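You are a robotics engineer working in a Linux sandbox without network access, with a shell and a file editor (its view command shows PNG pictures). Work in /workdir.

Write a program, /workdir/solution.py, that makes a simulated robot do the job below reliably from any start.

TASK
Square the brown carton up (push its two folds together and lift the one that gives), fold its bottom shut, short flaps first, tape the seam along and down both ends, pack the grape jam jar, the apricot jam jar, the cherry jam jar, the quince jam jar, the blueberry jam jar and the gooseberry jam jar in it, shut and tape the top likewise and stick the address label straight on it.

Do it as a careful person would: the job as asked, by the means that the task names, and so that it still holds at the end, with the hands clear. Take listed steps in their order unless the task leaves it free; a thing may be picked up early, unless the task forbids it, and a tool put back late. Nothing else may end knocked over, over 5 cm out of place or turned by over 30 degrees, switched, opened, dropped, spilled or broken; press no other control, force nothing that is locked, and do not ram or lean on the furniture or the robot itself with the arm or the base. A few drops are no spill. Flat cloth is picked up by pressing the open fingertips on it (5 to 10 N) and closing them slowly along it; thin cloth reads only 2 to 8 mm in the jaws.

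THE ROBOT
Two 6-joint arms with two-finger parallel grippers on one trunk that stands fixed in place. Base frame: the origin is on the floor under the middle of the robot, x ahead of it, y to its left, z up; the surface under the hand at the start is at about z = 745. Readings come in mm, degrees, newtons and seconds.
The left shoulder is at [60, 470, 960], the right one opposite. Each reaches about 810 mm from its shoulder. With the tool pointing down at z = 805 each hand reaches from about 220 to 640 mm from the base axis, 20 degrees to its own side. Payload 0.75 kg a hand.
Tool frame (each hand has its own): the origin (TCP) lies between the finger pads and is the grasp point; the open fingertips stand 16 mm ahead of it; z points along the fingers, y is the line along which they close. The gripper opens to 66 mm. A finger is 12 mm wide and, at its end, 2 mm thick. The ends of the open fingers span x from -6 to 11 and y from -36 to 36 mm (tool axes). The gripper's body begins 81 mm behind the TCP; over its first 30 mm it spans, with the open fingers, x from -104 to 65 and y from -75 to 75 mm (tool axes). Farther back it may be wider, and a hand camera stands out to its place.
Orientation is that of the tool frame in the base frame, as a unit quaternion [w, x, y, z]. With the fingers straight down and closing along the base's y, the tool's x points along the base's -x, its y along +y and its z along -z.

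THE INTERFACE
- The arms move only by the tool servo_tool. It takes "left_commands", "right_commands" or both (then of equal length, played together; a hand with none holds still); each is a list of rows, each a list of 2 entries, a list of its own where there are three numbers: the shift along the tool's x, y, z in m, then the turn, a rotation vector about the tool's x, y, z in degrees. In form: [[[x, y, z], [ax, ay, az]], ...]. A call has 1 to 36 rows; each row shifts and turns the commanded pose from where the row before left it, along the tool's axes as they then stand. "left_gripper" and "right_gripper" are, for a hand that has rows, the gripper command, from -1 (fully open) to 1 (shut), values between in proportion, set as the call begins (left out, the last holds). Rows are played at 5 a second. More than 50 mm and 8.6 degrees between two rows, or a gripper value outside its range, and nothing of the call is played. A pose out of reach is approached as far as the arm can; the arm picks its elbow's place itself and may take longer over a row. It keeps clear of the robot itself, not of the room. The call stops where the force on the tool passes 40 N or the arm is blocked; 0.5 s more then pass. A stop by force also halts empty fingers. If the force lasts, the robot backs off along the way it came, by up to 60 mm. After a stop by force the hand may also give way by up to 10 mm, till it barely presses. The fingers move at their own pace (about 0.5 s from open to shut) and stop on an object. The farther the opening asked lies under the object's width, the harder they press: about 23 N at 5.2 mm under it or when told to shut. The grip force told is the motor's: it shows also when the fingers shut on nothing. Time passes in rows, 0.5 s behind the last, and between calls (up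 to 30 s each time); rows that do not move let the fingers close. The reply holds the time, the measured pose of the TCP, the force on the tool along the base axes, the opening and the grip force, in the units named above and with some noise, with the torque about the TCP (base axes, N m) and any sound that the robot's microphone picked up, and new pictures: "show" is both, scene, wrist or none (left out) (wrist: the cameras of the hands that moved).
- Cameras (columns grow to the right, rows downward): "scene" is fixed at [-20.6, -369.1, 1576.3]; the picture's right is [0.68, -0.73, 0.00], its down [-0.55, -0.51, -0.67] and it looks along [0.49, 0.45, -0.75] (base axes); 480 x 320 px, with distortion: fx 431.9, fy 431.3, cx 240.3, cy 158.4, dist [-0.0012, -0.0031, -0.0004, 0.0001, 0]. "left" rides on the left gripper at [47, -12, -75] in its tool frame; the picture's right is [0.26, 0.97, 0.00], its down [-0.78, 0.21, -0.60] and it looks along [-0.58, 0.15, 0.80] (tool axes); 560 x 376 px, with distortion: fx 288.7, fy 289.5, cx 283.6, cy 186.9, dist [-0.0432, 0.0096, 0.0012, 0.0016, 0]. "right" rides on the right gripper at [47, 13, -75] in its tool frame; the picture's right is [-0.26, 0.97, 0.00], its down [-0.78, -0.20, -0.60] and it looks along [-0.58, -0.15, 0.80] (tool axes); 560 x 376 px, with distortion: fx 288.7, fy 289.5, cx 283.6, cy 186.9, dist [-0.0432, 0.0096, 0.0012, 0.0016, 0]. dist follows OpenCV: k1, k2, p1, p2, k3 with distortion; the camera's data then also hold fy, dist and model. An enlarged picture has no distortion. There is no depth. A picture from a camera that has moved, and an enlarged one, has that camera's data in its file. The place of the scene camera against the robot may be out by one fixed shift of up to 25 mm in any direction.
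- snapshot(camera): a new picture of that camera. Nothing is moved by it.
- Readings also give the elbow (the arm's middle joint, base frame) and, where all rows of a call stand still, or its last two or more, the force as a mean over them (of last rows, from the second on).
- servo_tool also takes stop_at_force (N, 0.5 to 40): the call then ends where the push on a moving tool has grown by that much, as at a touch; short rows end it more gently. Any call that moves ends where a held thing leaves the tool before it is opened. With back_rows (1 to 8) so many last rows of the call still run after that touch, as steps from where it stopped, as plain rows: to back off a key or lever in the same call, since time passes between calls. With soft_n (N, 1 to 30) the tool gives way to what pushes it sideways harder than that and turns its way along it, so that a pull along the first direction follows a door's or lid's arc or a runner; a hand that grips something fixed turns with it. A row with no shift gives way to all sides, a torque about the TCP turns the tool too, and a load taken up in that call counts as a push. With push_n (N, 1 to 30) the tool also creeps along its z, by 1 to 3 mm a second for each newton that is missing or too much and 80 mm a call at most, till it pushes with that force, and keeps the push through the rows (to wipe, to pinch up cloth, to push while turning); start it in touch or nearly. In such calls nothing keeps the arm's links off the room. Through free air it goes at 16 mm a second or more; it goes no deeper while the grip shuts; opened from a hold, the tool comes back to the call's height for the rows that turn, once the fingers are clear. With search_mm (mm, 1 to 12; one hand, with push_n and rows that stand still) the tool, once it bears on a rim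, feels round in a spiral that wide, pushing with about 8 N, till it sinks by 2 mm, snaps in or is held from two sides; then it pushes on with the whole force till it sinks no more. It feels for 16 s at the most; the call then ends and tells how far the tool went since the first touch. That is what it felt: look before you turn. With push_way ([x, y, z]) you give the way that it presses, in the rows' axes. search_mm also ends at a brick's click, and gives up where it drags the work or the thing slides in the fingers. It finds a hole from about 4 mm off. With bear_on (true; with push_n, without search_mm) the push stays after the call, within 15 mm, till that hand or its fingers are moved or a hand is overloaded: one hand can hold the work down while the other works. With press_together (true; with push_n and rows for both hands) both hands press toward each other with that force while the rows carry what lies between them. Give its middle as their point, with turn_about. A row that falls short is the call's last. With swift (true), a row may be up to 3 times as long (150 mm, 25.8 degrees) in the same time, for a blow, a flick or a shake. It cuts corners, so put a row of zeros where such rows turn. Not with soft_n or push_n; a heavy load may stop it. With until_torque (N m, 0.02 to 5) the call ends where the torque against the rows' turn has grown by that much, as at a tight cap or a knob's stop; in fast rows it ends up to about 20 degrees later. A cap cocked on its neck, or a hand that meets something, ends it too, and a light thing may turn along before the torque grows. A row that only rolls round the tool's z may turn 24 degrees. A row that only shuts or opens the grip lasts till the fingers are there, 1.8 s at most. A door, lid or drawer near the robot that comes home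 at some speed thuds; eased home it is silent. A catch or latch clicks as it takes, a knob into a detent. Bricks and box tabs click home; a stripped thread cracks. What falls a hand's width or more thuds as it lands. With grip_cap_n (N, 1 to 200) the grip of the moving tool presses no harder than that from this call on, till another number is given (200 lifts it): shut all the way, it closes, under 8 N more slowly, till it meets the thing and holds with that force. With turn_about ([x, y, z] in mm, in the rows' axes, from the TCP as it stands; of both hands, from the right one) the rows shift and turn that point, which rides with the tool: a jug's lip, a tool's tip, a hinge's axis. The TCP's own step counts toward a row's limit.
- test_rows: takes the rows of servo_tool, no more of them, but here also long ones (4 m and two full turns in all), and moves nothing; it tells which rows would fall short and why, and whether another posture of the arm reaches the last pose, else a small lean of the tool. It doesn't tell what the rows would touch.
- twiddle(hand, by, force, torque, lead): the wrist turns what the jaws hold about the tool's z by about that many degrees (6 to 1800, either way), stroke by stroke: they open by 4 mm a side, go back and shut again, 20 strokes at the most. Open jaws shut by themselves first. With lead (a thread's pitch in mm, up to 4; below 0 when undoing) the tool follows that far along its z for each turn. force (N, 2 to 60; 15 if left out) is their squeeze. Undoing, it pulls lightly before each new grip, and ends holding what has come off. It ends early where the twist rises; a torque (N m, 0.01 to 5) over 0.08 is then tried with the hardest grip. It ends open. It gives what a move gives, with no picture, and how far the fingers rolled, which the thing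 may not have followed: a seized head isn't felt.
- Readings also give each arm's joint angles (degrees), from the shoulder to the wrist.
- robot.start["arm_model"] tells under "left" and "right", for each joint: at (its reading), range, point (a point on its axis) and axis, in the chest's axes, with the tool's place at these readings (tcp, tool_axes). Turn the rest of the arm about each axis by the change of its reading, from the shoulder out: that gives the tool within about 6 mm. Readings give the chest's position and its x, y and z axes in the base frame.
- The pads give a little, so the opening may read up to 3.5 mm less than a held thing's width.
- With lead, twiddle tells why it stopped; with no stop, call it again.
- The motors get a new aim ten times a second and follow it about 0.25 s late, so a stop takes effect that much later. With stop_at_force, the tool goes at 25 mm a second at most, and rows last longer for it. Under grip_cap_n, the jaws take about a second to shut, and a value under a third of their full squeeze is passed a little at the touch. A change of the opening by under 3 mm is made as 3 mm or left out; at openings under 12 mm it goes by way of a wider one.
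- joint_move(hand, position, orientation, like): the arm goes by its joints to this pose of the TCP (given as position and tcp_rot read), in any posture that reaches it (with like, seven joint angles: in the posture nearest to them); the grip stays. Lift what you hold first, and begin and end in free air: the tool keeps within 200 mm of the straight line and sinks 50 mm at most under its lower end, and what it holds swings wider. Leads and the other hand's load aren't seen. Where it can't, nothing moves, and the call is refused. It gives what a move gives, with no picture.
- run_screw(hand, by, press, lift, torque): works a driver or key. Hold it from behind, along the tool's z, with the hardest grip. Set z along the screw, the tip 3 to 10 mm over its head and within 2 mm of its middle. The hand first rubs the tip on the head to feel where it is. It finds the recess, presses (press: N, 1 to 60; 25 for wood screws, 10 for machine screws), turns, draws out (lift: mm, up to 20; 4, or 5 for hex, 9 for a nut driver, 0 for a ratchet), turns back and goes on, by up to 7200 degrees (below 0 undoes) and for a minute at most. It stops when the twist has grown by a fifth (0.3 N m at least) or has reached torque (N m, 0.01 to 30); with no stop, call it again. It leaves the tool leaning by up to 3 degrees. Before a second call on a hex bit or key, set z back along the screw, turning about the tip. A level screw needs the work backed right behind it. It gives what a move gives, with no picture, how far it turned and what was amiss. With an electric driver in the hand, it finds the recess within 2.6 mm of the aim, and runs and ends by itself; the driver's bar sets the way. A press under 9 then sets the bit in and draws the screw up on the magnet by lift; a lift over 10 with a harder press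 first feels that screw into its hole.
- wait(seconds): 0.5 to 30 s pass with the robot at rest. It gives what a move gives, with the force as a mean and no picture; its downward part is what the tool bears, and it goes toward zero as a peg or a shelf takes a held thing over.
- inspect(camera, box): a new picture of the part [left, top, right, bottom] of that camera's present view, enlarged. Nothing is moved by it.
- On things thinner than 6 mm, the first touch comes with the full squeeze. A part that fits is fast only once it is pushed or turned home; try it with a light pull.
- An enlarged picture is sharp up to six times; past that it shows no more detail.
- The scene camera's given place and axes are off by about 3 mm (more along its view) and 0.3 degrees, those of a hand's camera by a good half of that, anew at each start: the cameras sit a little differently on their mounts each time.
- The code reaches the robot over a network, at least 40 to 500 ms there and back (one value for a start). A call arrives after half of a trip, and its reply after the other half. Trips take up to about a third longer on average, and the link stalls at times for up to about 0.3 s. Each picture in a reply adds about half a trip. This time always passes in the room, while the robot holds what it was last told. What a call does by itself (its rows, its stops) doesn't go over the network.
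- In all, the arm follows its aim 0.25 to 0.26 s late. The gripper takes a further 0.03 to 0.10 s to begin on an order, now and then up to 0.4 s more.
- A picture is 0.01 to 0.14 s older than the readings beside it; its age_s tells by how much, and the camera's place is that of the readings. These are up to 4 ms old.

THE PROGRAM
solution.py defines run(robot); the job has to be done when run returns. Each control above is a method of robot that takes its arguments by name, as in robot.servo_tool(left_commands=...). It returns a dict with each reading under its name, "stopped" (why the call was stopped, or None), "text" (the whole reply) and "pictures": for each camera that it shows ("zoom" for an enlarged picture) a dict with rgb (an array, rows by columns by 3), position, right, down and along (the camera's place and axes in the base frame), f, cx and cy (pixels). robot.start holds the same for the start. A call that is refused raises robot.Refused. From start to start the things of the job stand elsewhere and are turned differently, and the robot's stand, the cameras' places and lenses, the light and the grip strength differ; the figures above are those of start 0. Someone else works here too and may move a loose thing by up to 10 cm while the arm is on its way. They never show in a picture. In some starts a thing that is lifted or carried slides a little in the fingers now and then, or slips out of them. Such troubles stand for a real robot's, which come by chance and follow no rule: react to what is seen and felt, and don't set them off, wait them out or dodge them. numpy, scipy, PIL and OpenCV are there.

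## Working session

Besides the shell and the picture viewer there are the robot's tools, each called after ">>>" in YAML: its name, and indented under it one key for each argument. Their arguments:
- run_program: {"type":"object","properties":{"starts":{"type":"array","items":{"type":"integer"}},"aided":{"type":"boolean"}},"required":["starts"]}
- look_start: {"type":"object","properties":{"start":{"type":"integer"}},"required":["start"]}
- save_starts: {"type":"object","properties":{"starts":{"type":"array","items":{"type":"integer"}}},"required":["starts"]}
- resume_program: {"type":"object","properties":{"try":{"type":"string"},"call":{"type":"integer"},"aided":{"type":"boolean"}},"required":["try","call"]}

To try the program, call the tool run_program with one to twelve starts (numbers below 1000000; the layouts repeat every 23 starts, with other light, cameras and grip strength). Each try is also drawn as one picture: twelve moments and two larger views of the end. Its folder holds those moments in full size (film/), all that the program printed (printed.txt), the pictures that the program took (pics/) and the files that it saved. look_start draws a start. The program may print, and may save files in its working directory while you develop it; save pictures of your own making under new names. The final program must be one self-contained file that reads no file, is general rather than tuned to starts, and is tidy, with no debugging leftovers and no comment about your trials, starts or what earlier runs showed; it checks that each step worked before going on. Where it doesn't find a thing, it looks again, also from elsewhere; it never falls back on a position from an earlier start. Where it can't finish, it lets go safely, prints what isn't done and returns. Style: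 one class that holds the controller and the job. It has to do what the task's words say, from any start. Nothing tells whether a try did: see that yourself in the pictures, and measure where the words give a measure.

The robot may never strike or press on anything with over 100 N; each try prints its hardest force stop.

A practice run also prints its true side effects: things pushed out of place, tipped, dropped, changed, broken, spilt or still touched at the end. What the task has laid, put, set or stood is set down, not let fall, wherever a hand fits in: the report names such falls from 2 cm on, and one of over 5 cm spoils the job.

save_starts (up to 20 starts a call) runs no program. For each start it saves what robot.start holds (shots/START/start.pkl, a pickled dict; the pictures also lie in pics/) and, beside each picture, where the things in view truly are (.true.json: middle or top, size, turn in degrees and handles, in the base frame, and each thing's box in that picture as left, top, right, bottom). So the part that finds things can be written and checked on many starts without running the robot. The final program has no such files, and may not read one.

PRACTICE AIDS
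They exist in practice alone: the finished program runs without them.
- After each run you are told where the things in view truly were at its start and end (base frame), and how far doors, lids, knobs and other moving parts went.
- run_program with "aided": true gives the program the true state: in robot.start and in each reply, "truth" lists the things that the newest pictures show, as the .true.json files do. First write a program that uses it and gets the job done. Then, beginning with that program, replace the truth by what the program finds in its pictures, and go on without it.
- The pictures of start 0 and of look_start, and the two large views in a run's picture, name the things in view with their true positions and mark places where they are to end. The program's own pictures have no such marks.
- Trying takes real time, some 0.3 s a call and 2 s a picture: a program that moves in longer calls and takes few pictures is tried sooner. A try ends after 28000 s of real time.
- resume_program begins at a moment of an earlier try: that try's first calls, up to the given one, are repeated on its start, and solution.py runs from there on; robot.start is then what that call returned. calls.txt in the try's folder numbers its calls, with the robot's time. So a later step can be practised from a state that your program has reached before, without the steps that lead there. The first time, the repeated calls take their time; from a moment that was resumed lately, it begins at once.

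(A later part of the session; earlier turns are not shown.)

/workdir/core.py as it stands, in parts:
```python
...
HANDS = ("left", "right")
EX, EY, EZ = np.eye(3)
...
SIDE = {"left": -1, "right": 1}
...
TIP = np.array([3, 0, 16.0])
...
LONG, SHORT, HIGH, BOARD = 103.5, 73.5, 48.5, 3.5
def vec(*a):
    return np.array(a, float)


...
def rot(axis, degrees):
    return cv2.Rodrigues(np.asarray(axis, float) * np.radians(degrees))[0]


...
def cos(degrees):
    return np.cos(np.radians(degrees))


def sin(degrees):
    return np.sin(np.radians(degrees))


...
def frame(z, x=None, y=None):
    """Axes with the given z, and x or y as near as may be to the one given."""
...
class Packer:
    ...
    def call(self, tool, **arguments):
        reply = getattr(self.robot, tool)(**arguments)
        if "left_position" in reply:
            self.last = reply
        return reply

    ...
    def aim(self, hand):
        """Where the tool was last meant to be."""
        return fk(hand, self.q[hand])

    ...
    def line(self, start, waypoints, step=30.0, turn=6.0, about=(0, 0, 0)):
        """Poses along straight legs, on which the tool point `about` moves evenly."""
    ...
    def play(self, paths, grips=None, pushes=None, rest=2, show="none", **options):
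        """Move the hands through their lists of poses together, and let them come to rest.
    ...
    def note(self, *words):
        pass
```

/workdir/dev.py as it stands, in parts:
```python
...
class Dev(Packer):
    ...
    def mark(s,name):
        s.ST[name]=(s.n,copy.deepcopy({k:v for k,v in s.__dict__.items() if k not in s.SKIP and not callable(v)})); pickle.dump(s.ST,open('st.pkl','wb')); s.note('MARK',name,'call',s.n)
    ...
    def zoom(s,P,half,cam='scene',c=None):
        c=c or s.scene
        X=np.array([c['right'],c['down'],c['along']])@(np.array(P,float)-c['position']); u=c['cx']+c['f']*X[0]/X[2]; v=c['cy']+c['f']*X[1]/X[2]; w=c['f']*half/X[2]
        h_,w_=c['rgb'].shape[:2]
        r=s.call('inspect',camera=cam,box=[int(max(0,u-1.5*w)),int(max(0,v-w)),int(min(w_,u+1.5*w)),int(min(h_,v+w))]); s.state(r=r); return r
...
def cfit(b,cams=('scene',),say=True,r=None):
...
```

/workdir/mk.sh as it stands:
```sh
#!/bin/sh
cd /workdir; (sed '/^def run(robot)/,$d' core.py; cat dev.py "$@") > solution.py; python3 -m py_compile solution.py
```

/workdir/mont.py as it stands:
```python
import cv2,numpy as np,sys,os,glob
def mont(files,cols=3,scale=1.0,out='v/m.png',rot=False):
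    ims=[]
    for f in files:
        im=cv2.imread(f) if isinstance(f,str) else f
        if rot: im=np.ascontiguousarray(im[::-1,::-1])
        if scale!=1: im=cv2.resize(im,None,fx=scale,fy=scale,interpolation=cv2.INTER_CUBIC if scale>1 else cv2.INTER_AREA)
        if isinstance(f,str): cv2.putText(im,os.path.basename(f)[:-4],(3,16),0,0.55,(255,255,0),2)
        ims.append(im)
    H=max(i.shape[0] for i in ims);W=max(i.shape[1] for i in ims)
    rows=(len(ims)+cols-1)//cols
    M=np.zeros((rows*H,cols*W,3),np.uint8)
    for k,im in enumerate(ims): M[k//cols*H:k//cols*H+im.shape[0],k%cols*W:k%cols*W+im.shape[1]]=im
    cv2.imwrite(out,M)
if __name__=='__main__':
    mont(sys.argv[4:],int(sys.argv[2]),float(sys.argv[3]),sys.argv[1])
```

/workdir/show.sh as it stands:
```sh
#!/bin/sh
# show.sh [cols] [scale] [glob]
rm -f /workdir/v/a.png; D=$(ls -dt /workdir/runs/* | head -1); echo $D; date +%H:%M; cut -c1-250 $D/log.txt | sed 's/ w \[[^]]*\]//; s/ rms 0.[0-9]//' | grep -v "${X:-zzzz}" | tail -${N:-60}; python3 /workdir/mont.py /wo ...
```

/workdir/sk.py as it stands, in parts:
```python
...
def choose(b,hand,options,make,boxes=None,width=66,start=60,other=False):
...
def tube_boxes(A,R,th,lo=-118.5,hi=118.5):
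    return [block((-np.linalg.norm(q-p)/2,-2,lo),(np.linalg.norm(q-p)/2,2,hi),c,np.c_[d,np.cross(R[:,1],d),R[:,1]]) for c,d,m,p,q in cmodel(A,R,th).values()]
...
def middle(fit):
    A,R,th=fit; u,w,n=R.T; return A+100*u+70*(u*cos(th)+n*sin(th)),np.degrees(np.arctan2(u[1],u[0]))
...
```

```bash
cd /workdir && for f in e18 e19 e20 e21 e22 e23 e24 e25 e30 e33 e34 e35 e38; do echo "### $f"; cat $f.py; done
```

```text
### e18
RESUME=('038_start4','a')
def job(b):
    dz,dr=-3.2*EZ,-3.7*EZ
    c,yaw,ex,ey=flat(b); b.fixed=b.fixed[:5]; A=c-170*ex; B=c+170*ex
    f=lambda P,tilt=16:claw(P+dz+10*ey,-ex,ey,50,tilt,-8,1)
    g=lambda P,lean=-12:prod(P+dr+10*ey,ex,lean,-1)
    both(b,[f(B+10*ex+15*EZ)],[g(A-8*ex+50*EZ),g(A-8*ex+15*EZ)],grips={'left':66,'right':0})
    both(b,[f(B+10*ex)],[g(A-8*ex)],3,pushes={'right':-4*EZ,'left':-2*EZ})
    b.move('right',g(A-2*ex),step=2); A,R,_=cfit(b); ex=R[:,0]; c=A+170*ex; c[2]=745; B=c+170*ex; A=c-170*ex; b.mark('b')
    def arc(th,over=0,low=0): return c+(30+140*cos(th)-over+low*-cos(th))*ex+((140-low)*sin(th))*EZ
    cfit(b,r=b.move('left',f(arc(0,4)),step=3,show='both'))
    cfit(b,r=b.play({'left':[f(arc(0,4))]*4,'right':[g(A-2*ex)]*4},pushes={'left':-4*ex,'right':4*ex-6*EZ},show='scene'))
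    for th in (4,8,12): cfit(b,r=b.move('left',f(arc(th,4)),step=4,show='scene'))
    for H in (7,10,15):
        cfit(b,r=b.play({'left':[f(arc(12,4))]*4,'right':[g(A-2*ex)]*4},pushes={'left':-H*ex,'right':H*ex-6*EZ},show='both'))
        if b.fit[2]>10: break
    for th in (18,25,35): cfit(b,r=b.move('left',f(arc(th,4)),step=4,show='scene'))
### e19
RESUME=('040_start4','a')
def job(b):
    b.world(4); dz,dr=-3.2*EZ,-3.7*EZ
    c,yaw,ex,ey=flat(b); A=c-170*ex; B=c+170*ex
    o=choose(b,'right',[(a,k) for a in (0,-10,10,-20,20,-30,30) for k in (1,-1)],lambda a,k:[pin_pose(A+90*ex-y*ey,ey,a,k) for y in (140,100)],width=0)
    g=lambda y,z:pin_pose(A+90*ex-y*ey+z*EZ+dr,ey,*o)
    f=lambda P,tilt=22:claw(P+dz-35*ey,-ex,ey,45,tilt,-12,1)
    def at(y,z,**k):
        b.move('right',g(y,z),step=2,**k); e=b.measured('right')[0]-b.aim('right')[0]; return z+e[2]
    b.go('right',g(145,30),g(100,0))
    b.move('right',g(140,10)); dr=dr+at(140,-4)*EZ; b.note('table',dr)
    at(140,5.5); at(126,5.5); b.settle('right',1)
    at(114,5.5); at(111,3); b.note('LANDED',at(108,-1))
    b.move('right',g(108,2),pushes={'right':-10*EZ}); A1,R,_=cfit(b); ex1=R[:,0]; c=A1+170*ex1; c[2]=745; B=c+170*ex1
    b.move('left',f(B+10*ex+20*EZ),f(B+10*ex-1*EZ),step=4); b.mark('b')
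    def arc(th,over=0,low=0): return c+(30+140*cos(th)-over+low*-cos(th))*ex1+((140-low)*sin(th))*EZ
    d=ex+0.28*ey
    cfit(b,r=b.move('left',f(arc(0,0)),step=3,show='scene',pushes={'left':-4*d}))
    cfit(b,r=b.move('left',f(arc(6)),f(arc(12)),step=4,show='scene'))
    if b.fit[2]<7: return
    cfit(b,r=b.move('right',g(100,2),step=3,show='scene',pushes={'right':-10*EZ+4*ey}))
    H=10; cfit(b,r=b.play({'right':[g(100,2)]*3,'left':[f(arc(12))]*3},pushes={'right':-25*EZ+H*d/2,'left':-H*d},show='scene'))
    for th in (18,25): cfit(b,r=b.move('left',f(arc(th,0,4)),step=4,show='scene'))
    if b.fit[2]<15: return
    b.mark('b2')
    for t0,t1 in ((30,45),(50,70),(75,85)): cfit(b,r=b.move('left',*[f(arc(th,-3,10)) for th in range(t0,t1+1,5)],step=12,show='scene'))
    b.mark('c')
    cfit(b,r=b.move('left',*[f(arc(th,-3,10)) for th in range(80,34,-5)],f(arc(35,-25,0)),step=15,pushes={'left':0*ex},show='scene'))
    b.move('right',g(100,10),g(140,30),pushes={'right':0*ex}); cfit(b); b.mark('d')
### e20
RESUME=('048_start4','d')
def job(b):
    A,R,th=cfit(b); u,w,n=R.T; b.extra=tube_boxes(A,R,th)
    b.go('left',(vec(380,330,1050),down(0)))
    M=vec(335,40,0); az=90; A1,R1=standing(M,az-diagonal(th)[1],th,-1); pts=tube_points(th)
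    def path(d,a,pitch,cam):
        H=140*(EX*cos(th)+EZ*sin(th))+d*EX-48.5*EY+1.75*EZ
        Rt=frame(rot(EZ,a)@EY,y=cam*EZ); pt=H-26*EY
        tilt=rot(u,-pitch); R0=tilt@R@Rt; p0=A+R@H-28*w+3*n
        held=(pts-pt)@Rt
        return [(p0-75*w+10*n,R0),(p0,R0)]+arch(p0,R0,A1+R1@pt,R1@Rt,held)
    o=choose(b,'right',[(d,a,p,c) for p in (25,35) for d in (35,20) for a in (0,-15,15) for c in (1,-1)],path)
    P=path(*o); val,Q=ease('right',P,b.fixed,66,60); b.note(Q[0],Q[-1])
    b.move('right',b.aim('right'),grip=66)
    b.travel('right',Q[0]); b.move('right',P[1],step=15); b.note(b.grip('right',0)); cfit(b,r=b.call('snapshot',camera='scene'))
    cfit(b,r=b.move('right',P[2],step=20,show='scene'))
    cfit(b,r=b.move('right',*P[3:-1],show='scene'))
    cfit(b,r=b.move('right',(P[-1][0]+15*EZ,P[-1][1]),show='scene'))
    cfit(b,r=b.move('right',P[-1],step=5,show='scene'))
    b.grip('right',30); cfit(b,r=b.shift('right',90*EZ,show='scene')); b.mark('a')
    A,R,th=b.fit; u,w,n=R.T; b.extra=tube_boxes(A,R,th); M=A+100*u+70*(u*cos(th)+n*sin(th)); az=np.degrees(np.arctan2(u[1],u[0]))+diagonal(th)[1]
    f=lambda h,t,over=0:cradle(M,az,t,-SIDE[h],30,26,over)
    for h in HANDS: b.note(ease(h,[f(h,th,-70)]+[f(h,t) for t in (th,90,120,150)],b.fixed)[0]); b.go(h,f(h,th,-70),f(h,th),f(h,150))
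    go=lambda L,step,**k:cfit(b,r=b.play({h:b.line(b.aim(h),[f(h,*a) for a in L],step) for h in HANDS},show='scene',**k))
    go([(th,-5)],15,grips={h:26 for h in HANDS}); b.mark('b')
    for t0,t1 in ((50,90),(100,130),(135,148)): go([(t,4) for t in np.linspace(t0,t1,5)],10)
    go([(t,0) for t in np.linspace(140,90,6)]+[(90,-40)],10); b.mark('c')
### e21
RESUME=('050_start4','c')
def job(b):
    b.go('right',(vec(300,-250,1050),down(0)))
    place(b,'left',(345,40),-30); b.mark('a')
    M,yaw=middle(b.fit); u=rot(EZ,yaw)@EX
    def g(h,a,r,side):
        i=u if h=='left' else -u
        P=M-100*i+44.5*EZ+r*(EZ*cos(a)+i*sin(a))+3.5*(EZ*sin(a)-i*cos(a))
        p,R=prod(P,i,np.interp(a,(0,90),(30,10)),1); T=rot(u,side*SIDE[h]); return P+T@(p-P),T@R
    o={h:choose(b,h,[(0,),(10,),(20,),(30,)],lambda s:[g(h,*a,s) for a in((-25,60),(0,55),(45,50),(90,45),(130,35))]) for h in HANDS}
    f=lambda h,a,r:g(h,a,r,*o[h])
    for h in HANDS: b.go(h,f(h,-25,60),f(h,0,55),f(h,90,45))
    go=lambda L,step=10,**k:cfit(b,r=b.play({h:b.line(b.aim(h),[f(h,*a) for a in L],step) for h in HANDS},show='scene',**k))
    go([(0,55)],grips={h:30 for h in HANDS}); b.mark('b')
    go([(15,55),(30,55)]); go([(45,55),(60,55)]); go([(45,55),(30,55),(15,55),(0,55)])
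    go([(15,55),(30,55),(45,55),(60,55),(75,50),(90,50)]); go([(105,45),(120,42)]); go([(135,38)]); go([(110,45),(90,50),(60,55),(30,55)])
### e22
RESUME=('052_start4','a')
def job(b):
    W=44
    for long in (0,1):
        cfit(b); M,yaw=middle(b.fit); u=rot(EZ,yaw)@EX; i0=np.cross(u,EZ) if long else u; I={'left':i0,'right':-i0}
        g=lambda h,a,r,out,*o:fork(flap_point(M,I[h],long,a,r)-out*I[h],I[h],*o,W)
        o={h:choose(b,h,[(l,s,c) for l in (20,30) for s in (0,10,-10,20,-20) for c in (1,-1)],lambda *s:[g(h,*a,*s) for a in((0,95,18),(0,15,0),(45,50,0),(90,50,0),(90 if long else 125,50,0))]) for h in HANDS}
        f=lambda h,a,r,out=0:g(h,a,r,out,*o[h])
        for h in HANDS: b.go(h,f(h,0,95,18),f(h,90,50))
        def go(step=12,**L): cfit(b,r=b.play({h:b.line(b.aim(h),[f(h,*a) for a in v],step) for h,v in L.items()},{h:W for h in L},show='scene'))
        go(left=[(0,95,18),(0,55,18),(0,55,4)],right=[(0,95,18),(0,55,18),(0,15,10),(0,15,0)])
        end=90 if long else 115
        go(left=[(a,55) for a in (0,15,30)]); go(left=[(a,53) for a in np.linspace(45,end,5)])
        go(left=[(a,53) for a in np.linspace(end,30,4)]+[(0,55,25),(0,-12,12),(0,-12,0)])
        go(right=[(0,55,4)]+[(a,55) for a in (0,15,30)]); go(right=[(a,53) for a in np.linspace(45,end+(0 if long else 15),5)])
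        go(right=[(a,53) for a in np.linspace(end,30,4)]+[(0,95,25)],left=[(0,-12,15),(0,95,25)])
        b.extra=tube_boxes(*b.fit); b.mark('ab'[long])
### e23
RESUME=('054_start4','a')
def job(b):
    cfit(b); M,yaw=middle(b.fit); M=M-3.5*EZ; u=rot(EZ,yaw)@EX; v=np.cross(EZ,u)
    def go(step=12,grips=None,**L): return cfit(b,r=b.play({h:b.line(b.aim(h),P,step) for h,P in L.items()},grips,show='scene'))
    l=lambda a,r,out=0:fork(flap_point(M,u,0,a,r)+20*v-out*u,u,35,0,1,0)
    r=lambda a,r,up=0:fork(flap_point(M,-u,0,a,r)-15*v+up*EZ,-u,0,-14,-1,66)
    b.note(l(90,40)[1][:,0]@v,r(90,66)[1][:,0]@v,r(90,66)[1][:,2]@v)
    b.go('right',r(40,70),r(92,66),r(92,67,60))
    go(left=[l(20,85),l(45,50),l(70,44),l(93,42)],grips={'left':0})
    go(right=[r(45,52),r(70,52),r(92,54)],grips={'right':66}); b.note(round(arms_apart(b.q)))
    go(right=[r(92,67,0)],step=5); b.note(round(arms_apart(b.q))); wzoom(b,'right',M+48*EZ-15*v,70); b.mark('a')
    go(left=[l(70,44),l(45,50),l(10,95,10)])
    g=lambda a,r,out,lean,al,side,cam:fork(flap_point(M,-v,1,a,r)+out*v+al*u,-v,lean,side,cam,0)
    o=choose(b,'left',[(al,s,c) for al in (-20,-35,-50) for s in (0,15,-15,25,-25) for c in (1,-1)],lambda *o:[g(0,100,40,25,*o),g(30,55,0,30,*o),g(60,50,0,35,*o)],other=True)
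    l=lambda a,r,out,lean:g(a,r,out,lean,*o)
    b.extra=tube_boxes(*b.fit); b.go('left',l(0,100,40,25),l(60,55,0,35)); b.note(round(arms_apart(b.q)))
    go(left=[l(0,62,20,25),l(0,62,0,25),l(15,58,0,25),l(30,55,0,30)],step=6); b.note(round(arms_apart(b.q)))
    go(left=[l(45,52,0,35),l(60,50,0,35)],step=6); b.note(round(arms_apart(b.q))); b.mark('b')
    if b.flaps['back bottom flap']<35 and not hasattr(b,'dry'): return
    go(right=[r(92,67,80)])
    go(left=[l(75,50,0,35),l(92,50,0,35)],step=6)
    g2=lambda a,r,out,lean,al,side,cam:fork(flap_point(M,v,1,a,r)-out*v+al*u,v,lean,side,cam,0)
    o2=choose(b,'right',[(al,s,c) for al in (0,20) for s in (0,15,-15,25,-25) for c in (1,-1)],lambda *o:[g2(0,100,40,25,*o),g2(30,55,0,30,*o),g2(90,50,0,35,*o)],other=True)
    r=lambda a,r,out,lean:g2(a,r,out,lean,*o2)
    b.go('right',r(0,100,40,25),r(90,55,0,35))
    go(right=[r(0,62,20,25)],grips={'right':0}); go(right=[r(0,62,0,25),r(15,58,0,25),r(30,55,0,30)],step=6)
    go(right=[r(45,52,0,35),r(60,50,0,35),r(75,50,0,35),r(92,50,0,35)],step=6); b.note(round(arms_apart(b.q))); b.zoom(M+50*EZ,130); b.mark('c')
    go(right=[r(60,55,0,35),r(20,90,0,35)],left=[l(60,55,0,35),l(20,90,0,35)]); b.mark('d')
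### e24
RESUME=('058_start4','a')
def job(b):
    cfit(b); M,yaw=middle(b.fit); M=M-3.5*EZ; u=rot(EZ,yaw)@EX; v=np.cross(EZ,u); dry=hasattr(b,'dry')
    def go(step=12,grips=None,pushes=None,**L): return cfit(b,r=b.play({h:b.line(b.aim(h),P,step) for h,P in L.items()},grips,pushes,show='scene'))
    l=lambda a,r,out=0:fork(flap_point(M,u,0,a,r)+20*v-out*u,u,35,0,1,0)
    r=lambda a,r,up=0:fork(flap_point(M,-u,0,a,r)-15*v+up*EZ,-u,0,-14,-1,66)
    go(right=[r(92,69,-3)],pushes={'right':-6*EZ})
    go(left=[l(70,44),l(45,50),l(10,95,10)])
    def g(a,back,al,lean,cam):
        H=M+70*v+48.5*EZ; R=frame(u*sin(lean)-EZ*cos(lean),y=cam*v); p=1.75*v+al*u+32*EZ-R@TIP-back*R[:,2]; T=rot(u,a)
        return H+T@p,T@R
    o=choose(b,'left',[(al,l,c) for al in (-55,-70) for l in (35,45,55) for c in (1,-1)],lambda *o:[g(a,k,*o) for a,k in((0,70),(0,0),(25,0),(45,0),(45,60))],other=True)
    l=lambda a,back=0:g(a,back,*o)
    b.extra=tube_boxes(*b.fit); b.go('left',l(0,70),l(45)); b.move('left',l(0),grip=40,step=15); b.note(b.grip('left',0))
    go(left=[l(a) for a in (5,10,15,20)],pushes={'left':-8*EZ}); go(left=[l(a) for a in range(25,46,5)]); b.mark('b')
    if b.flaps['back bottom flap']<25 and not dry: return
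    go(right=[r(92,67,70)],pushes={'right':0*EZ}); b.grip('left',25,pushes={'left':0*EZ}); go(left=[l(35,70)]); b.mark('c')
    I={'left':-v,'right':v}
    g=lambda h,a,r,out,*o:fork(flap_point(M,I[h],1,a,r)-out*I[h],I[h],*o,0)
    o={h:choose(b,h,[(l,s,c) for l in (30,) for s in (0,10,-10,20,-20) for c in (1,-1)],lambda *s:[g(h,*a,*s) for a in((0,95,30),(0,0,0),(45,50,0),(90,50,0))]) for h in HANDS}
    f=lambda h,a,r,out=0:g(h,a,r,out,*o[h])
    for h in HANDS: b.go(h,f(h,0,95,30),f(h,90,50))
    go(left=[f('left',*a) for a in((0,20,25),(0,-10,15),(0,-10,0))],right=[f('right',0,60,20)],grips={h:0 for h in HANDS})
    go(right=[f('right',a,58) for a in (0,15,30)],step=8); go(right=[f('right',a,48) for a in (45,60,75,94)],step=8,pushes={'right':-15*EZ})
    go(left=[f('left',*a) for a in((0,0,15),(10,58,10),(30,55),(45,52),(60,48),(75,48),(94,48))],step=8,pushes={'left':-10*EZ}); b.note(round(arms_apart(b.q))); b.zoom(M+50*EZ,130); b.mark('d')
    go(**{h:[f(h,60,55),f(h,20,90)] for h in HANDS},pushes={h:0*EZ for h in HANDS}); b.zoom(M+50*EZ,130); b.mark('e')
### e25
RESUME=('059_start4','b')
def job(b):
    cfit(b); M,yaw=middle(b.fit); M=M-3.5*EZ; u=rot(EZ,yaw)@EX; v=np.cross(EZ,u); dry=hasattr(b,'dry')
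    def go(step=12,grips=None,pushes=None,**L): return cfit(b,r=b.play({h:b.line(b.aim(h),P,step) for h,P in L.items()},grips,pushes,show='scene'))
    r=lambda a,r,up=0:fork(flap_point(M,-u,0,a,r)-15*v+up*EZ,-u,0,-14,-1,66)
    cam=np.sign(b.aim('left')[1][:,1]@v)
    def l(a,back=0,al=-70,lean=55):
        H=M+70*v+48.5*EZ; R=frame(u*sin(lean)-EZ*cos(lean),y=cam*v); p=1.75*v+al*u+32*EZ-R@TIP-back*R[:,2]; T=rot(u,a)
        return H+T@p,T@R
    go(right=[r(92,67,70)],pushes={'right':0*EZ})
    go(left=[l(a) for a in (50,55)]); go(left=[l(a) for a in (60,65)],pushes={'left':-12*EZ})
    g=lambda a,r,out,*o:fork(flap_point(M,v,1,a,r)-out*v-25*u,v,*o,0)
    o=choose(b,'right',[(30,s,c) for s in (0,10,-10,20,-20,30,-30) for c in (1,-1)],lambda *s:[g(*a,*s) for a in((0,95,30),(0,50,0),(45,50,0),(90,50,0))],other=True)
    f=lambda a,r,out=0:g(a,r,out,*o)
    b.extra=tube_boxes(*b.fit); b.go('right',f(0,95,30),f(90,50))
    go(right=[f(0,60,20)],grips={'right':0}); go(right=[f(a,62) for a in (0,8,15)],step=8); go(right=[f(a,60) for a in (22,30)],step=8)
    if b.flaps['front bottom flap']<18 and not dry: return
    go(right=[f(a,48) for a in (45,60,75,92)],step=8,pushes={'right':-10*EZ}); b.note(round(arms_apart(b.q))); b.mark('a')
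    go(left=[l(a) for a in (55,45,35)],pushes={'left':0*EZ}); b.grip('left',30); go(left=[l(30,70)])
    def s(a,r,out=0,al=-72,lean=50):
        R=frame(u*sin(lean)-EZ*cos(lean),y=cam*v); return flap_point(M,-v,1,a,r)+(out-33)*v+al*u-R@TIP+6*sin(lean)*EZ,R
    go(left=[s(0,90,5)],grips={'left':66}); go(left=[s(10,55),s(30,52),s(45,48)]); go(left=[s(60,44),s(75,40),s(91,37)],pushes={'left':-16*EZ},step=6); b.note(round(arms_apart(b.q)))
    go(right=[f(60,55),f(20,90,20)],pushes={'right':0*EZ}); b.zoom(M+50*EZ,130); b.M,b.u=M,u; b.mark('b')
    b.go('right',(vec(350,-400,1000),down(0))); b.grip('right',66,show='wrist'); b.note(b.T.get('red tape gun')); b.zoom(M+50*EZ,130); b.mark('c')
### e30
RESUME=('061_start4','a')
def job(b):
    cfit(b); M,yaw=middle(b.fit); M=M-3.5*EZ; u=rot(EZ,yaw)@EX; v=np.cross(EZ,u); dry=hasattr(b,'dry')
    def go(step=12,grips=None,pushes=None,**L): return cfit(b,r=b.play({h:b.line(b.aim(h),P,step) for h,P in L.items()},grips,pushes,show='scene'))
    cam=-1 if (b.aim('left')[1][:,0]@EZ)*0+np.cross(b.aim('left')[1][:,1],u)[1]*0+(rot(u,-65)@b.aim('left')[1][:,1])@v<0 else 1
    def l(a,back=0,al=-70,lean=55):
        H=M+70*v+48.5*EZ; R=frame(u*sin(lean)-EZ*cos(lean),y=cam*v); p=1.75*v+al*u+32*EZ-R@TIP-back*R[:,2]; T=rot(u,a)
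        return H+T@p,T@R
    f=lambda a,r,out=0,al=45:fork(flap_point(M,v,1,a,r)-out*v+al*u,v,30,0,-1,0)
    go(right=[f(70,52,0,-25),f(70,52,0,45),f(92,48)],pushes={'right':-10*EZ})
    go(left=[l(a) for a in (55,45,35)],pushes={'left':0*EZ}); b.grip('left',30); go(left=[l(30,70)])
    def s(a,r,out=0,al=-15,lean=50):
        R=frame(u*sin(lean)-EZ*cos(lean),y=cam*v); return flap_point(M,-v,1,a,r)+(out-33)*v+al*u-R@TIP+6*sin(lean)*EZ,R
    go(left=[s(0,95,5,-70),s(0,95,5)],grips={'left':66}); go(left=[s(10,55),s(30,52),s(45,48)]); go(left=[s(60,44),s(75,40),s(91,37)],pushes={'left':-25*EZ},step=6); b.note(round(arms_apart(b.q)))
    go(right=[f(60,55),f(20,90,20)],pushes={'right':0*EZ}); b.M,b.u=M,u
    b.extra=[block((-104,-74,-120),(104,74,54),M,rot(EZ,-30))]; true_right(b); b.load['right']=NO_LOAD
    take_gun(b,vec(268,-425,774),-7); true_right(b); b.mark('g')
    T,u,v,at,mv=taper(b); p=-19
    b.go('right',at(135,50,p),at(135,-40,p),at(0,12,-25),at(-115,-50,-50)); mv((135,-38,p),step=15); b.mark('a')
### e33
RESUME=('072_start4','a')
def job(b):
    T,u,v,at,mv=taper(b); p=-19; T-=2*EZ
    mv((121,-40,p),step=4); mv((116,-40,p),(116,-40,p),step=2,F=(-7,0),pic=1)
    mv((116,-10,p),step=5); mv((116,4,p),(109,16,p),step=4,F=(-1,0)); mv((92,17,p),step=5,F=(0,0))
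    mv((92,12,p),(92,12,p),step=2,F=(0,-12)); mv((50,12,p),step=8,pic=1); b.mark('t')
    p0,R0=b.aim('left'); best=None
    for cam in (1,-1):
        R=frame(-v*sin(45)-EZ*cos(45),y=cam*u); d=np.linalg.norm(rotvec(R0.T@R))
        if best is None or d<best[0]: best=d,R
    R=best[1]; side=lambda z:(T+52*v-15*u+(z+3)*EZ-R@TIP,R)
    b.move('left',(p0+25*EZ,R0),side(40),side(0),pushes={'left':0*EZ},step=12); b.move('left',side(-1),side(-1),pushes={'left':-25*EZ})
    mv((-40,12,-25),(-95,12,-40),step=10); b.mark('c')
    mv((-108,12,-45),step=4,F=(-2,-8),pic=1); mv((-122,8,-50),(-126,-4,-55),step=4,F=(0,0),pic=1)
    mv((-122,-14,-58),(-116,-14,-58),step=2,F=(6,0),pic=1)
    mv((-116,-35,-58),step=5,pic=1); b.mark('d'); mv((-116,-50,-58),step=5,pic=1); b.mark('e'); mv((-116,-65,-58),step=5,pic=1); mv((-116,-80,-58),step=5,pic=1); b.note(b.q['right'])
### e34
RESUME=('077_start4','d')
def job(b):
    T,u,v,at,mv=taper(b); T-=2*EZ
    mv((-114,-42,-55),step=3,F=(8,0),pic=1)
    for p in (-48,-41,-34,-27,-21): mv((-114,-42,p),pic=1)
    mv((-130,-42,-25),F=(0,0),pic=1); mv((-150,-30,-30),pic=1); mv((-150,30,-30),pic=1)
    b.note(b.last['text'][-200:])
    b.move('left',(b.aim('left')[0]+60*EZ,None),pushes={'left':0*EZ}); b.zoom(T,150)
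### e35
RESUME=('078_start4','end')
def job(b):
    cfit(b); M,yaw=middle(b.fit); u=rot(EZ,yaw)@EX; b.extra=[block((-104,-74,-120),(104,74,54),M,rot(EZ,yaw))]
    put_gun(b); b.mark('a')
    b.go('left',cam_at('left',M-103*u+25*EZ,170,yaw-50,35)); wzoom(b,'left',M-103*u+20*EZ,70)
    b.go('right',cam_at('right',M+103*u+25*EZ,170,yaw+125,35)); wzoom(b,'right',M+103*u+20*EZ,70); b.mark('b')
    lathe(b,M-3.5*EZ,yaw,vec(345,40,745+50-3.5),-30); b.mark('c')
### e38
RESUME=('079_start4','b')
def job(b):
    cfit(b); M,yaw=middle(b.fit); M=M-3.5*EZ; u=rot(EZ,yaw)@EX; v=np.cross(EZ,u); I={'left':u,'right':-u}
    C0=M-56*v+32*EZ; floor=M[2]-118.5; E=vec(129.5,-150.5)
    def C(phi,up=0):
        z=max(E[0]*sin(phi)-E[1]*cos(phi),0); c=C0+v*np.interp(phi,(0,90),(0,110)); c[2]=floor+z+up; return c
    def f(h,phi,up,off,lean,swing,cam):
        P=C(phi,up)-(LONG+off)*I[h]; R=rot(u,swing*(1-phi/45))@frame(I[h]*sin(lean)-EZ*cos(lean),x=cam*v); y=R[:,1]*np.sign(R[:,1]@I[h])
        return P-R@TIP+33*y,R
    o={h:choose(b,h,[(l,s,c) for l in (30,) for s in (30,20) for c in (1,-1)],lambda *o:[f(h,0,40,15,*o)]+[f(h,p,0,0,*o) for p in range(0,91,15)]) for h in HANDS}
    b.extra=tube_boxes(*b.fit)
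    for h in HANDS: b.go(h,f(h,0,40,15,*o[h]),f(h,90,0,0,*o[h]))
    def go(L,F,step=12): return cfit(b,r=b.play({h:b.line(b.aim(h),[f(h,*a,*o[h]) for a in L],step) for h in HANDS},{h:66 for h in HANDS},{h:F*I[h] for h in HANDS},show='scene'))
    go([(0,0,8)],0); go([(0,0,0)]*4,8,3); b.mark('a'); go([(p,0,0) for p in (5,10,15)],8)
    if abs(b.fit[1][2,1])>0.995 and not hasattr(b,'dry'): return
    go([(p,3,0) for p in (20,30,40,50)],8); go([(p,0,0) for p in (60,70,80,85,90)],8); go([(90,0,3)]*4,0); go([(90,0,12),(90,50,15)],0); b.mark('b')
```

```bash
cd /workdir && ls runs | tail -5; for r in 080 081 082; do echo "## $r"; cut -c1-260 runs/${r}_start4/log.txt | tail -22; done; cat e37.py e36.py
```

```text
078_start4
079_start4
080_start4
081_start4
082_start4
## 080
1 [(10, (40, 0, -1)), (10, (40, 30, 1))]
-1 [(10, (40, 0, 1)), (10, (40, 15, -1))]
1 [(10, (40, 0, 1)), (-15, (40, -15, -1))]
-1 [(10, (40, 0, 1)), (-17, (40, 15, -1))]
218 swing t483 |l [243 152 1017] e[-0.8 0 -5.1] r1 F[-1 0 -5] w66
219 swing t486 |l [409 183 933] e[-1.8 0.1 2.7] r1 F[-9 3 1] w66
220 swing t487 |l [396 149 856] e[3.7 -0.1 7.8] r1 F[2 0 4] w66
221 swing t489 |r [272 -96 933] e[2.6 1.5 -2 ] r0 F[6 6 -1] w55
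222 swing t491 |r [279 -63 855] e[0.7 -2.6 2.6] r0 F[-2 -6 5] w55
223 play t494 |l [381 126 852] e[0.7 -0.1 3.5] r0 F[1 0 1] w66 |r [291 -37 855] e[0 1.2 2.1] r0 F[-1 1 -1] w0
224 play t496 |l [380 124 851] e[2.4 1 2.6] r1 F[-1 9 1] w66 |r [292 -36 850] e[-1 -1 -2.4] r1 F[-3 -6 -2] w0
   FIT A [214.4  27.4 863.8] u [-29.1   0. ] w [-0.0, -0.0, -1.0] th 92.7 rms 0.2 kb=90 fb=90 ft=1 lb=90 rb=90 
   STATE  carton:[301, -23, 864] y-29.0 t90 kbf=90.3 fbf=90.2 ftf=1.1 lbf=90 lw=92.6 rbf=90 rw=92.6
228 play t500 |l [380 126 856] e[2.2 3.1 -0.9] r0 F[0 10 -2] w66 |r [294 -35 860] e[0.6 -0.3 -1.4] r0 F[-1 -5 0] w0
   FIT A [214.8  29.4 863.8] u [-29.4   0. ] w [0.0, 0.0, -1.0] th 92.6 rms 0.2 kb=90 kt=1 fb=90 lb=90 rb=90 
229 play t502 |l [380 125 865] e[2.3 2.6 -1 ] r0 F[1 10 -1] w66 |r [294 -34 869] e[0.4 0.3 -1.2] r0 F[-1 -3 0] w0
   FIT A [214.8  29.7 863.9] u [-29.5  -0. ] w [-0.0, -0.0, -1.0] th 92.6 rms 0.2 kb=90 kt=1 fb=90 lb=90 rb=90 
230 play t505 |l [380 123 874] e[1.7 0.6 -0.1] r0 F[4 6 0] w66 |r [294 -36 876] e[0.2 -1.8 -2.7] r1 F[-2 -6 -2] w0
   FIT A [213.9  27.8 863.8] u [-29.5   0. ] w [0.0, 0.0, -1.0] th 92.6 rms 0.2 kb=90 kt=1 fb=90 lb=90 rb=90 
231 play t507 |l [380 124 883] e[2.4 0.8 0.1] r0 F[0 9 0] w66 |r [294 -36 886] e[0.7 -1.6 -2.1] r0 F[-1 -6 0] w0
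   FIT A [214.4  27.4 863.9] u [-29.1   0. ] w [0.0, -0.0, -1.0] th 92.7 rms 0.2 kb=90 kt=1 fb=90 lb=90 rb=90 
MARK c call 231
## 081
   FIT A [214.5  27.4 863.9] u [-29.1  -0. ] w [-0.0, 0.0, -1.0] th 92.7 rms 0.2 kb=90 kt=1 fb=90 lb=90 rb=90 
233 play t512 |l [380 124 853] e[1.8 1.5 -0.1] r0 F[7 2 -2] w66 |r [293 -36 856] e[-0.8 -1.4 -1.8] r1 F[-2 -4 -2] w0
   FIT A [214.   27.7 863.9] u [-29.2  -0. ] w [-0.0, 0.0, -1.0] th 92.5 rms 0.2 kb=90 kt=1 fb=90 lb=90 rb=90 
234 play t514 |l [379 124 853] e[1.2 1.3 0.4] r0 F[4 11 -2] w66 |r [293 -36 856] e[-0.3 -1.5 -1.7] r0 F[-2 -9 2] w0
   FIT A [214.5  27.5 863.8] u [-29.1   0. ] w [0.0, 0.0, -1.0] th 92.7 rms 0.2 kb=90 kt=1 fb=90 lb=90 rb=90 
235 play t517 |l [380 124 865] e[2.5 1.1 -0.3] r0 F[10 7 -2] w66 |r [293 -36 868] e[-0.4 -1.1 -2.2] r0 F[-2 -7 1] w0
   FIT A [214.5  27.5 863.8] u [-29.1   0. ] w [0.0, -0.0, -1.0] th 92.7 rms 0.2 kb=90 kt=1 fb=90 lb=90 rb=90 
236 play t519 |l [379 124 864] e[1.4 1 -1 ] r0 F[9 10 -2] w66 |r [293 -36 867] e[-0.4 -1.4 -2.5] r0 F[-5 -10 -1] w0
   FIT A [214.5  27.4 864.1] u [-29.1  -0. ] w [0.0, 0.0, -1.0] th 92.7 rms 0.2 kb=90 kt=1 fb=90 lb=90 rb=90 
237 play t522 |l [379 124 875] e[1.3 1.5 -1.6] r0 F[4 14 -2] w66 |r [294 -35 879] e[0.5 -0.8 -2.2] r0 F[-2 -8 2] w0
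   FIT A [214.7  28.1 863.8] u [-29.3   0.1] w [0.0, -0.0, -1.0] th 92.6 rms 0.3 kb=90 kt=1 fb=90 lb=90 rb=90 
238 play t524 |l [378 124 876] e[0.4 1 -1.5] r0 F[9 14 -1] w66 |r [293 -36 878] e[-0.3 -1.6 -3.4] r1 F[-5 -12 2] w0
   FIT A [214.   27.6 864.1] u [-29.6  -0.1] w [0.0, 0.01, -1.0] th 92.7 rms 0.2 kb=90 kt=1 fb=90 lb=90 rb=90 
239 play t527 |l [378 122 887] e[-0.2 -0.4 -1.6] r0 F[6 15 -2] w66 |r [291 -37 888] e[-2 -2.2 -6.1] r1 F[-4 -10 2] w0
   FIT A [213.6  26.2 863.8] u [-29.5   0. ] w [0.01, 0.01, -1.0] th 92.7 rms 0.2 kb=90 kt=1 fb=90 lb=90 rb=90 
240 play t530 |l [377 122 887] e[-0.8 -1 -1.6] r0 F[16 14 -2] w66 |r [291 -37 888] e[-2.4 -2.5 -5.7] r1 F[-8 -14 -1] w0
   FIT A [213.5  26.1 863.8] u [-29.6  -0. ] w [0.01, 0.02, -1.0] th 92.7 rms 0.2 kb=90 kt=1 fb=90 lb=90 rb=90 
241 play t532 |l [378 121 900] e[-0.2 -1.5 -1.1] r0 F[15 12 -2] w66 |r [292 -38 899] e[-1.2 -3.1 -6.5] r1 F[-6 -13 2] w0
   FIT A [213.2  25.8 864. ] u [-29.5  -0. ] w [0.01, 0.02, -1.0] th 92.6 rms 0.2 kb=90 kt=1 fb=90 lb=90 rb=90 
## 082
   FIT A [214.7  28.9 863.7] u [-29.1   0. ] w [0.0, 0.0, -1.0] th 92.5 rms 0.2 kb=90 fb=90 lb=90 rb=90 
choose left 12.0 (30, 30, -1)
choose right -999.0 (30, 30, 1)
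218 swing t478 |l [237 179 1037] e[-1.7 -0.9 -5.5] r1 F[-1 0 -5] w66
219 swing t482 |l [184 26 1050] e[1.7 2.1 2.3] r0 F[1 11 -2] w66
220 swing t483 |l [214 29 968] e[-0.7 -1.7 7.5] r1 F[1 -1 3] w66
Traceback (most recent call last):
  File "solution.py", line 639, in run
    try: job(b)
         ~~~^^^
  File "solution.py", line 889, in job
    for h in HANDS: b.go(h,f(h,0,40,15,*o[h]),f(h,90,0,0,*o[h]))
                    ~~~~^^^^^^^^^^^^^^^^^^^^^^^^^^^^^^^^^^^^^^^^
  File "solution.py", line 441, in go
    raise RuntimeError(f"the {hand} hand can't reach its place")
RuntimeError: the right hand can't reach its place

RESUME=('080_start4','c')
def job(b):
    cfit(b); M,yaw=middle(b.fit); v=rot(EZ,yaw)@EY
    def go(dz,F):
        return cfit(b,r=b.play({h:b.line(b.aim(h),[(b.aim(h)[0]+dz*EZ,None)]*2,3) for h in HANDS},pushes={h:SIDE[h]*F*v for h in HANDS},show='scene'))
    go(-30,4)
    for F in (11,14,18,22):
        go(0,F); go(12,F)
        if b.fit[0][2]>868: go(15,F); b.call('wait',seconds=5); cfit(b); break
RESUME=('079_start4','b')
def job(b):
    cfit(b); M,yaw=middle(b.fit)
    lathe(b,M-3.5*EZ,yaw,vec(345,40,745+50-3.5),-30); b.mark('c')
```

```bash
cd /workdir && cat > e39.py <<'E'
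RESUME=('079_start4','b')
def job(b):
    cfit(b); M,yaw=middle(b.fit); M=M-3.5*EZ; u=rot(EZ,yaw)@EX; v=np.cross(EZ,u); I={'left':u,'right':-u}
    def f(h,up,off,lean,swing,cam):
        P=M+(36+up)*EZ-(LONG+off)*I[h]; R=rot(u,swing)@frame(I[h]*sin(lean)-EZ*cos(lean),x=cam*v); y=R[:,1]*np.sign(R[:,1]@I[h])
        return P-R@TIP+33*y,R
    o={h:choose(b,h,[(s,c) for s in (0,10,-10,20,-20,30) for c in (1,-1)],lambda *o:[f(h,40,15,20,*o),f(h,0,0,20,*o),f(h,0,0,45,*o)]) for h in HANDS}
    b.extra=tube_boxes(*b.fit)
    for h in HANDS: b.go(h,f(h,40,15,20,*o[h]),f(h,0,0,45,*o[h]))
    def go(L,F,step=12): return cfit(b,r=b.play({h:b.line(b.aim(h),[f(h,*a,*o[h]) for a in L],step) for h in HANDS},{h:66 for h in HANDS},{h:F*I[h] for h in HANDS},show='scene'))
    for lean in (20,45):
        go([(0,8,lean)],0); go([(0,0,lean)]*4,8,3); go([(25,0,lean)],8,5); b.zoom(M,150); b.call('wait',seconds=5); cfit(b)
        go([(0,0,lean)],8,5); go([(0,3,lean)]*3,0)
E
./mk.sh sk.py gun.py e39.py && python3 dry.py
```

```text
dry ok
choose left 12.0 (0, 1) ; choose right 11.9 (20, 1) ; 
```

>>> resume_program:
  try: "079_start4"
  call: 216
  aided: true

```text
start 4: the program ran to its end; ended at 530 s after 22 calls; force stops 0; side effects: none; picture: runs/083_start4/film.png
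truly, at the start (base frame, mm): grape jam jar middle [544.0, 383.0, 783.0], turned 126.0 degrees; brown carton inside top [317.0, -5.0, 818.0], turned 0.0 degrees; apricot jam jar middle [503.0, 463.0, 783.0], turned 104.0 degrees; cherry jam jar middle [467.0, 342.0, 783.0], turned 138.0 degrees; quince jam jar middle [425.0, 422.0, 783.0], turned 113.0 degrees; blueberry jam jar middle [389.0, 301.0, 783.0], turned 118.0 degrees; gooseberry jam jar middle [347.0, 381.0, 783.0], turned 130.0 degrees; address label middle [443.0, -176.0, 820.0], turned -87.0 degrees; brown carton left wall middle [286.0, 37.0, 753.0], turned to 2.0 degrees (shut 90.0, open 0.0); brown carton left bottom flap middle [287.0, -43.0, 753.0], turned to 0.0 degrees (shut 90.0, open 0.0); brown carton left top flap middle [286.0, 116.0, 753.0], turned to 0.0 degrees (shut 90.0, open 0.0); brown carton front bottom flap middle [317.0, -47.0, 747.0], turned to 0.0 degrees (shut 90.0, open 0.0); brown carton front top flap middle [316.0, 121.0, 747.0], turned to 0.0 degrees (shut 90.0, open 0.0); brown carton back wall middle [456.0, 38.0, 756.0], turned to 178.0 degrees (shut 90.0, open 0.0); brown carton back bottom flap middle [457.0, -46.0, 756.0], turned to 0.0 degrees (shut 90.0, open 0.0); brown carton back top flap middle [456.0, 121.0, 756.0], turned to 0.0 degrees (shut 90.0, open 0.0)
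truly, at the end (base frame, mm): brown carton middle [296.0, -18.0, 864.0], turned -30.0 degrees; grape jam jar middle [544.0, 383.0, 783.0], turned 126.0 degrees; brown carton inside top [332.0, 45.0, 906.0], turned -30.0 degrees; apricot jam jar middle [503.0, 463.0, 783.0], turned 104.0 degrees; cherry jam jar middle [467.0, 342.0, 783.0], turned 138.0 degrees; quince jam jar middle [425.0, 422.0, 783.0], turned 113.0 degrees; blueberry jam jar middle [389.0, 301.0, 783.0], turned 118.0 degrees; gooseberry jam jar middle [347.0, 381.0, 783.0], turned 130.0 degrees; address label middle [443.0, -176.0, 820.0], turned -87.0 degrees; brown carton left bottom flap middle [272.0, 80.0, 908.0], turned to 89.8 degrees (shut 90.0, open 0.0); brown carton right bottom flap middle [386.0, 12.0, 908.0], turned to 89.8 degrees (shut 90.0, open 0.0); brown carton right wall middle [418.0, -4.0, 864.0], turned to 92.6 degrees (shut 90.0, open 0.0); brown carton left wall middle [240.0, 97.0, 864.0], turned to 92.6 degrees (shut 90.0, open 0.0); brown carton front bottom flap middle [314.0, 13.0, 912.0], turned to 90.1 degrees (shut 90.0, open 0.0); brown carton back bottom flap middle [344.0, 79.0, 912.0], turned to 90.2 degrees (shut 90.0, open 0.0); brown carton right top flap middle [417.0, -4.0, 784.0], turned to 0.6 degrees (shut 90.0, open 0.0)
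truly, parts that move: brown carton left wall turns from 90 (shut) to 0 (open) degrees: 2 at the start, 2 to 135 on the way, 92.6 at the end; brown carton left bottom flap turns from 90 (shut) to 0 (open) degrees: 0 at the start, -4 to 103.6 on the way, 89.8 at the end; brown carton left top flap turns from 90 (shut) to 0 (open) degrees: 0 at the start, -1.4 to 0 on the way, -1.2 at the end; brown carton front bottom flap turns from 90 (shut) to 0 (open) degrees: 0 at the start, -1.7 to 90.3 on the way, 90.1 at the end; brown carton front top flap turns from 90 (shut) to 0 (open) degrees: 0 at the start, 0 to 3.4 on the way, 2.8 at the end; brown carton back wall turns from 90 (shut) to 0 (open) degrees: 178 at the start, 45 to 178 on the way, 87.4 at the end; brown carton back bottom flap turns from 90 (shut) to 0 (open) degrees: 0 at the start, -13.1 to 90.3 on the way, 90.2 at the end; brown carton back top flap turns from 90 (shut) to 0 (open) degrees: 0 at the start, -1.4 to 4.5 on the way, 1.6 at the end
```

```bash
cd /workdir && ./show.sh 2 1
```

```text
/workdir/runs/083_start4
14:43
   FIT A [214.7  28.9 863.7] u [-29.1   0. ] th 92.5 kb=90 fb=90 lb=90 rb=90 
choose left 12.0 (0, 1)
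choose right 11.9 (20, 1)
218 swing t478 |l [237 179 1038] e[-1.7 -1 -4.9] r1 F[-1 0 -5] w66
219 swing t480 |l [250 88 964] e[-0.3 2.4 1.8] r1 F[-2 7 -1] w66
220 swing t481 |r [442 -64 1012] e[0.8 -0.6 -10.1] r1 F[0 -1 -5] w55
221 swing t485 |r [417 -38 1059] e[0.8 -2.7 5.2] r1 F[-11 -12 -6] w55
222 swing t487 |r [411 -13 970] e[2.6 -0.1 10.1] r1 F[1 0 4] w55
223 play t489 |l [257 82 923] e[0.2 -0.3 0 ] r0 F[1 -1 0] w66 |r [403 -9 923] e[0.3 -0.2 2.8] r0 F[-3 -2 0] w66
   FIT A [214.7  28.9 863.7] u [-29.1   0. ] th 92.5 kb=90 fb=90 lb=90 rb=90 
224 play t492 |l [265 78 924] e[1 0 1.7] r0 F[-4 1 2] w66 |r [393 -2 920] e[-3.2 2.9 -0.4] r0 F[10 2 0] w66
   FIT A [210.4  30.8 863.7] u [-29.1  -0. ] th 92.6 kb=90 fb=90 lb=90 rb=90 
225 play t495 |l [265 80 946] e[1.1 1.4 -1.5] r1 F[-6 6 -2] w66 |r [392 -2 942] e[-3.8 3.2 -3.1] r1 F[8 -2 -2] w66
   FIT A [209.8  32.8 886.1] u [-29.5  -0.1] th 92.6 kb=90 fb=90 lb=90 rb=90 
   STATE  carton:[296, -18, 886] y-29.0 t90 kbf=90.3 fbf=90.2 lbf=89.9 lw=92.6 rtf=0.6 rw=92.6
   FIT A [209.8  31.8 886.8] u [-29.4  -0.1] th 92.6 kb=90 fb=90 lb=90 
229 play t506 |l [265 78 924] e[1.3 -0.2 1.9] r0 F[-4 1 2] w66 |r [393 -2 921] e[-2.7 3.8 0.9] r1 F[9 2 0] w66
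   FIT A [211.3  30.5 863.7] u [-28.8   0.4] th 92.6 kb=90 fb=90 lb=90 
230 play t508 |l [261 79 924] e[0 -0.9 1.2] r0 F[1 -3 -1] w66 |r [399 -5 922] e[0.6 1.5 2.5] r0 F[4 4 2] w66
   FIT A [210.5  31.4 863.6] u [-29.1   0.1] th 92.6 kb=90 fb=90 lb=90 
231 play t511 |l [245 87 932] e[0.1 -1.5 0.7] r0 F[1 -7 0] w66 |r [415 -19 929] e[1.7 -0.5 1 ] r1 F[1 0 0] w66
   FIT A [210.4  31.5 863.7] u [-29.1   0. ] th 92.6 kb=90 fb=90 lb=90 rb=90 
232 play t514 |l [252 85 931] e[-0.4 0.6 0.1] r0 F[-7 8 -1] w66 |r [402 -11 927] e[-4.7 3.2 -0.9] r1 F[2 -6 -1] w66
   FIT A [208.8  31.8 863.7] u [-29.4  -0. ] th 92.6 kb=90 fb=90 lb=90 rb=90 
233 play t517 |l [253 86 955] e[1.1 1.1 -0.5] r0 F[-5 4 0] w66 |r [403 -11 953] e[-3.6 3.7 0.2] r1 F[13 5 0] w66
   FIT A [210.3  31.6 888.4] u [-29.2   0.3] th 92.6 kb=90 fb=90 lb=90 rb=90 
   STATE  carton:[297, -19, 889] y-29.0 t90 kbf=90.2 fbf=90.2 lbf=89.9 lw=92.6 rbf=89.9 rw=92.6
   FIT A [210.3  31.5 888.6] u [-29.4   0.1] th 92.6 kb=90 fb=90 lb=90 rb=90 
237 play t527 |l [253 86 930] e[1 0.8 -0.4] r1 F[-5 1 0] w66 |r [403 -12 928] e[-2.9 2.8 0.5] r1 F[6 -2 -1] w66
   FIT A [210.3  31.5 863.6] u [-29.4   0.1] th 92.6 kb=90 fb=90 lb=90 rb=90 
238 play t530 |l [249 86 932] e[0 -0.4 1 ] r0 F[-2 1 -1] w66 |r [409 -16 929] e[0.1 0.2 1.1] r0 F[-7 -6 -1] w66
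   FIT A [210.1  33.5 863.7] u [-29.7   0. ] th 92.6 kb=90 fb=90 lb=90 rb=90 
```

```bash
cd /workdir
cat > e40.py <<'E'
RESUME=('079_start4','b')
def job(b):
    cfit(b); M,yaw0=middle(b.fit); M=M-3.5*EZ; v0=rot(EZ,yaw0)@EY; C0=M-56*v0+34*EZ; floor=M[2]-118.5
    def f(h,C,yaw,swing,off,lean,cam):
        u=rot(EZ,yaw)@EX; v=np.cross(EZ,u); i=-SIDE[h]*u
        R=rot(u,-swing)@frame(i*sin(lean)-EZ*cos(lean),x=cam*v); y=R[:,1]*np.sign(R[:,1]@i)
        return C-(LONG+off)*i-R@TIP+33*y,R
    y1=-55; v1=rot(EZ,y1)@EY; C1=vec(*(M+75*v1)[:2],floor+129.5); top=lambda d:vec(*(C1-d*v1)[:2],floor+210)
    S=[(C0+40*EZ,yaw0,-25,15),(C0,yaw0,-25,0),(top(80),y1,-25,0),(top(80),y1,15,0),(C1,y1,0,0)]
    o={h:choose(b,h,[(l,c) for l in (35,) for c in (1,-1)],lambda *o:[f(h,*s,*o) for s in S]) for h in HANDS}
    b.extra=tube_boxes(*b.fit)
    for h in HANDS: b.go(h,*[f(h,*s,*o[h]) for s in S])
    b.cur=S[0]
    def go(s,F,n):
        a=b.cur; L=[[x+(y-x)*t for x,y in zip(a,s)] for t in np.arange(1,n+1)/n]; b.cur=s
        b.play({h:[f(h,*x,*o[h]) for x in L] for h in HANDS},{h:66 for h in HANDS},{h:-SIDE[h]*F*(rot(EZ,s[1])@EX) for h in HANDS})
        A,R,_=cfit(b,say=False); m,yw=middle(b.fit); b.note('   phi',round(np.degrees(np.arctan2(-R[:,1]@np.cross(EZ,R[:,0]),-R[2,1]))),'C err',(m+56*R[:,2]*-np.sign(R[:,2]@v0)*1-34*R[:,1]-s[0]).round(),{k:round(x) for k,x in b.flaps.items() if 'top' in k and abs(x)>3})
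    go((C0,yaw0,-25,8),0,4); go(S[1],7,5); b.mark('a'); go((C0+25*EZ,yaw0,-25,0),7,4)
    go(S[2],7,10); go(S[3],7,8)
    for t in (.33,.66,1): go((top(80*(1-t))+(C1[2]-floor-210)*t**1.6*EZ,y1,15-15*t,0),7,5)
    go((C1,y1,0,4),0,4); go((C1+50*EZ,y1,0,20),0,4); b.mark('b')
E
./mk.sh sk.py gun.py e40.py && python3 dry.py
```

```text
         ~~~~~^^^
  File "/workdir/solution.py", line 889, in job
RuntimeError: the right hand can't reach its place

choose left 12.0 (35, 1) ; choose right -10.4 (35, 1) ; 
```

```bash
cd /workdir && sed -i 's/y1=-55/y1=-60/; s/for l in (35,)/for l in (30,)/; s/(C1,y1,0,0)\]/(C1,y1,-10,0)]/; s/15-15\*t/15-25*t/; s/go((C1,y1,0,4),0,4); go((C1+50\*EZ,y1,0,20),0,4)/go((C1,y1,-10,4),0,4); go((C1+50*EZ,y1,-20,20),0,4)/; s/(M+75\*v1)\[:2\]/(M+75*v1-15*EY)[:2]/' e40.py && ./mk.sh sk.py gun.py e40.py && python3 dry.py
```

```text
dry ok
choose left 12.0 (30, 1) ; choose right 12.0 (30, -1) ;    phi 0 C err [ 0. -0.  3.] {} ;    phi 0 C err [ 0. -0.  3.] {} ;    phi 0 C err [  0.  -0. -22.] {} ;    phi 0 C err [-23. -31. -54.] {} ;    phi 0 C err [-23. -31. -54.] {} ;    phi 0 C err [-46. -45. -40.] {} ;    phi 0 C err [-69. -58. -13.] {} ;    phi 0 C err [-92. -71.  26.] {} ;    phi 0 C err [-92. -71.  26.] {} ;    phi 0 C err [-92. -71. -24.] {} ; 
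```

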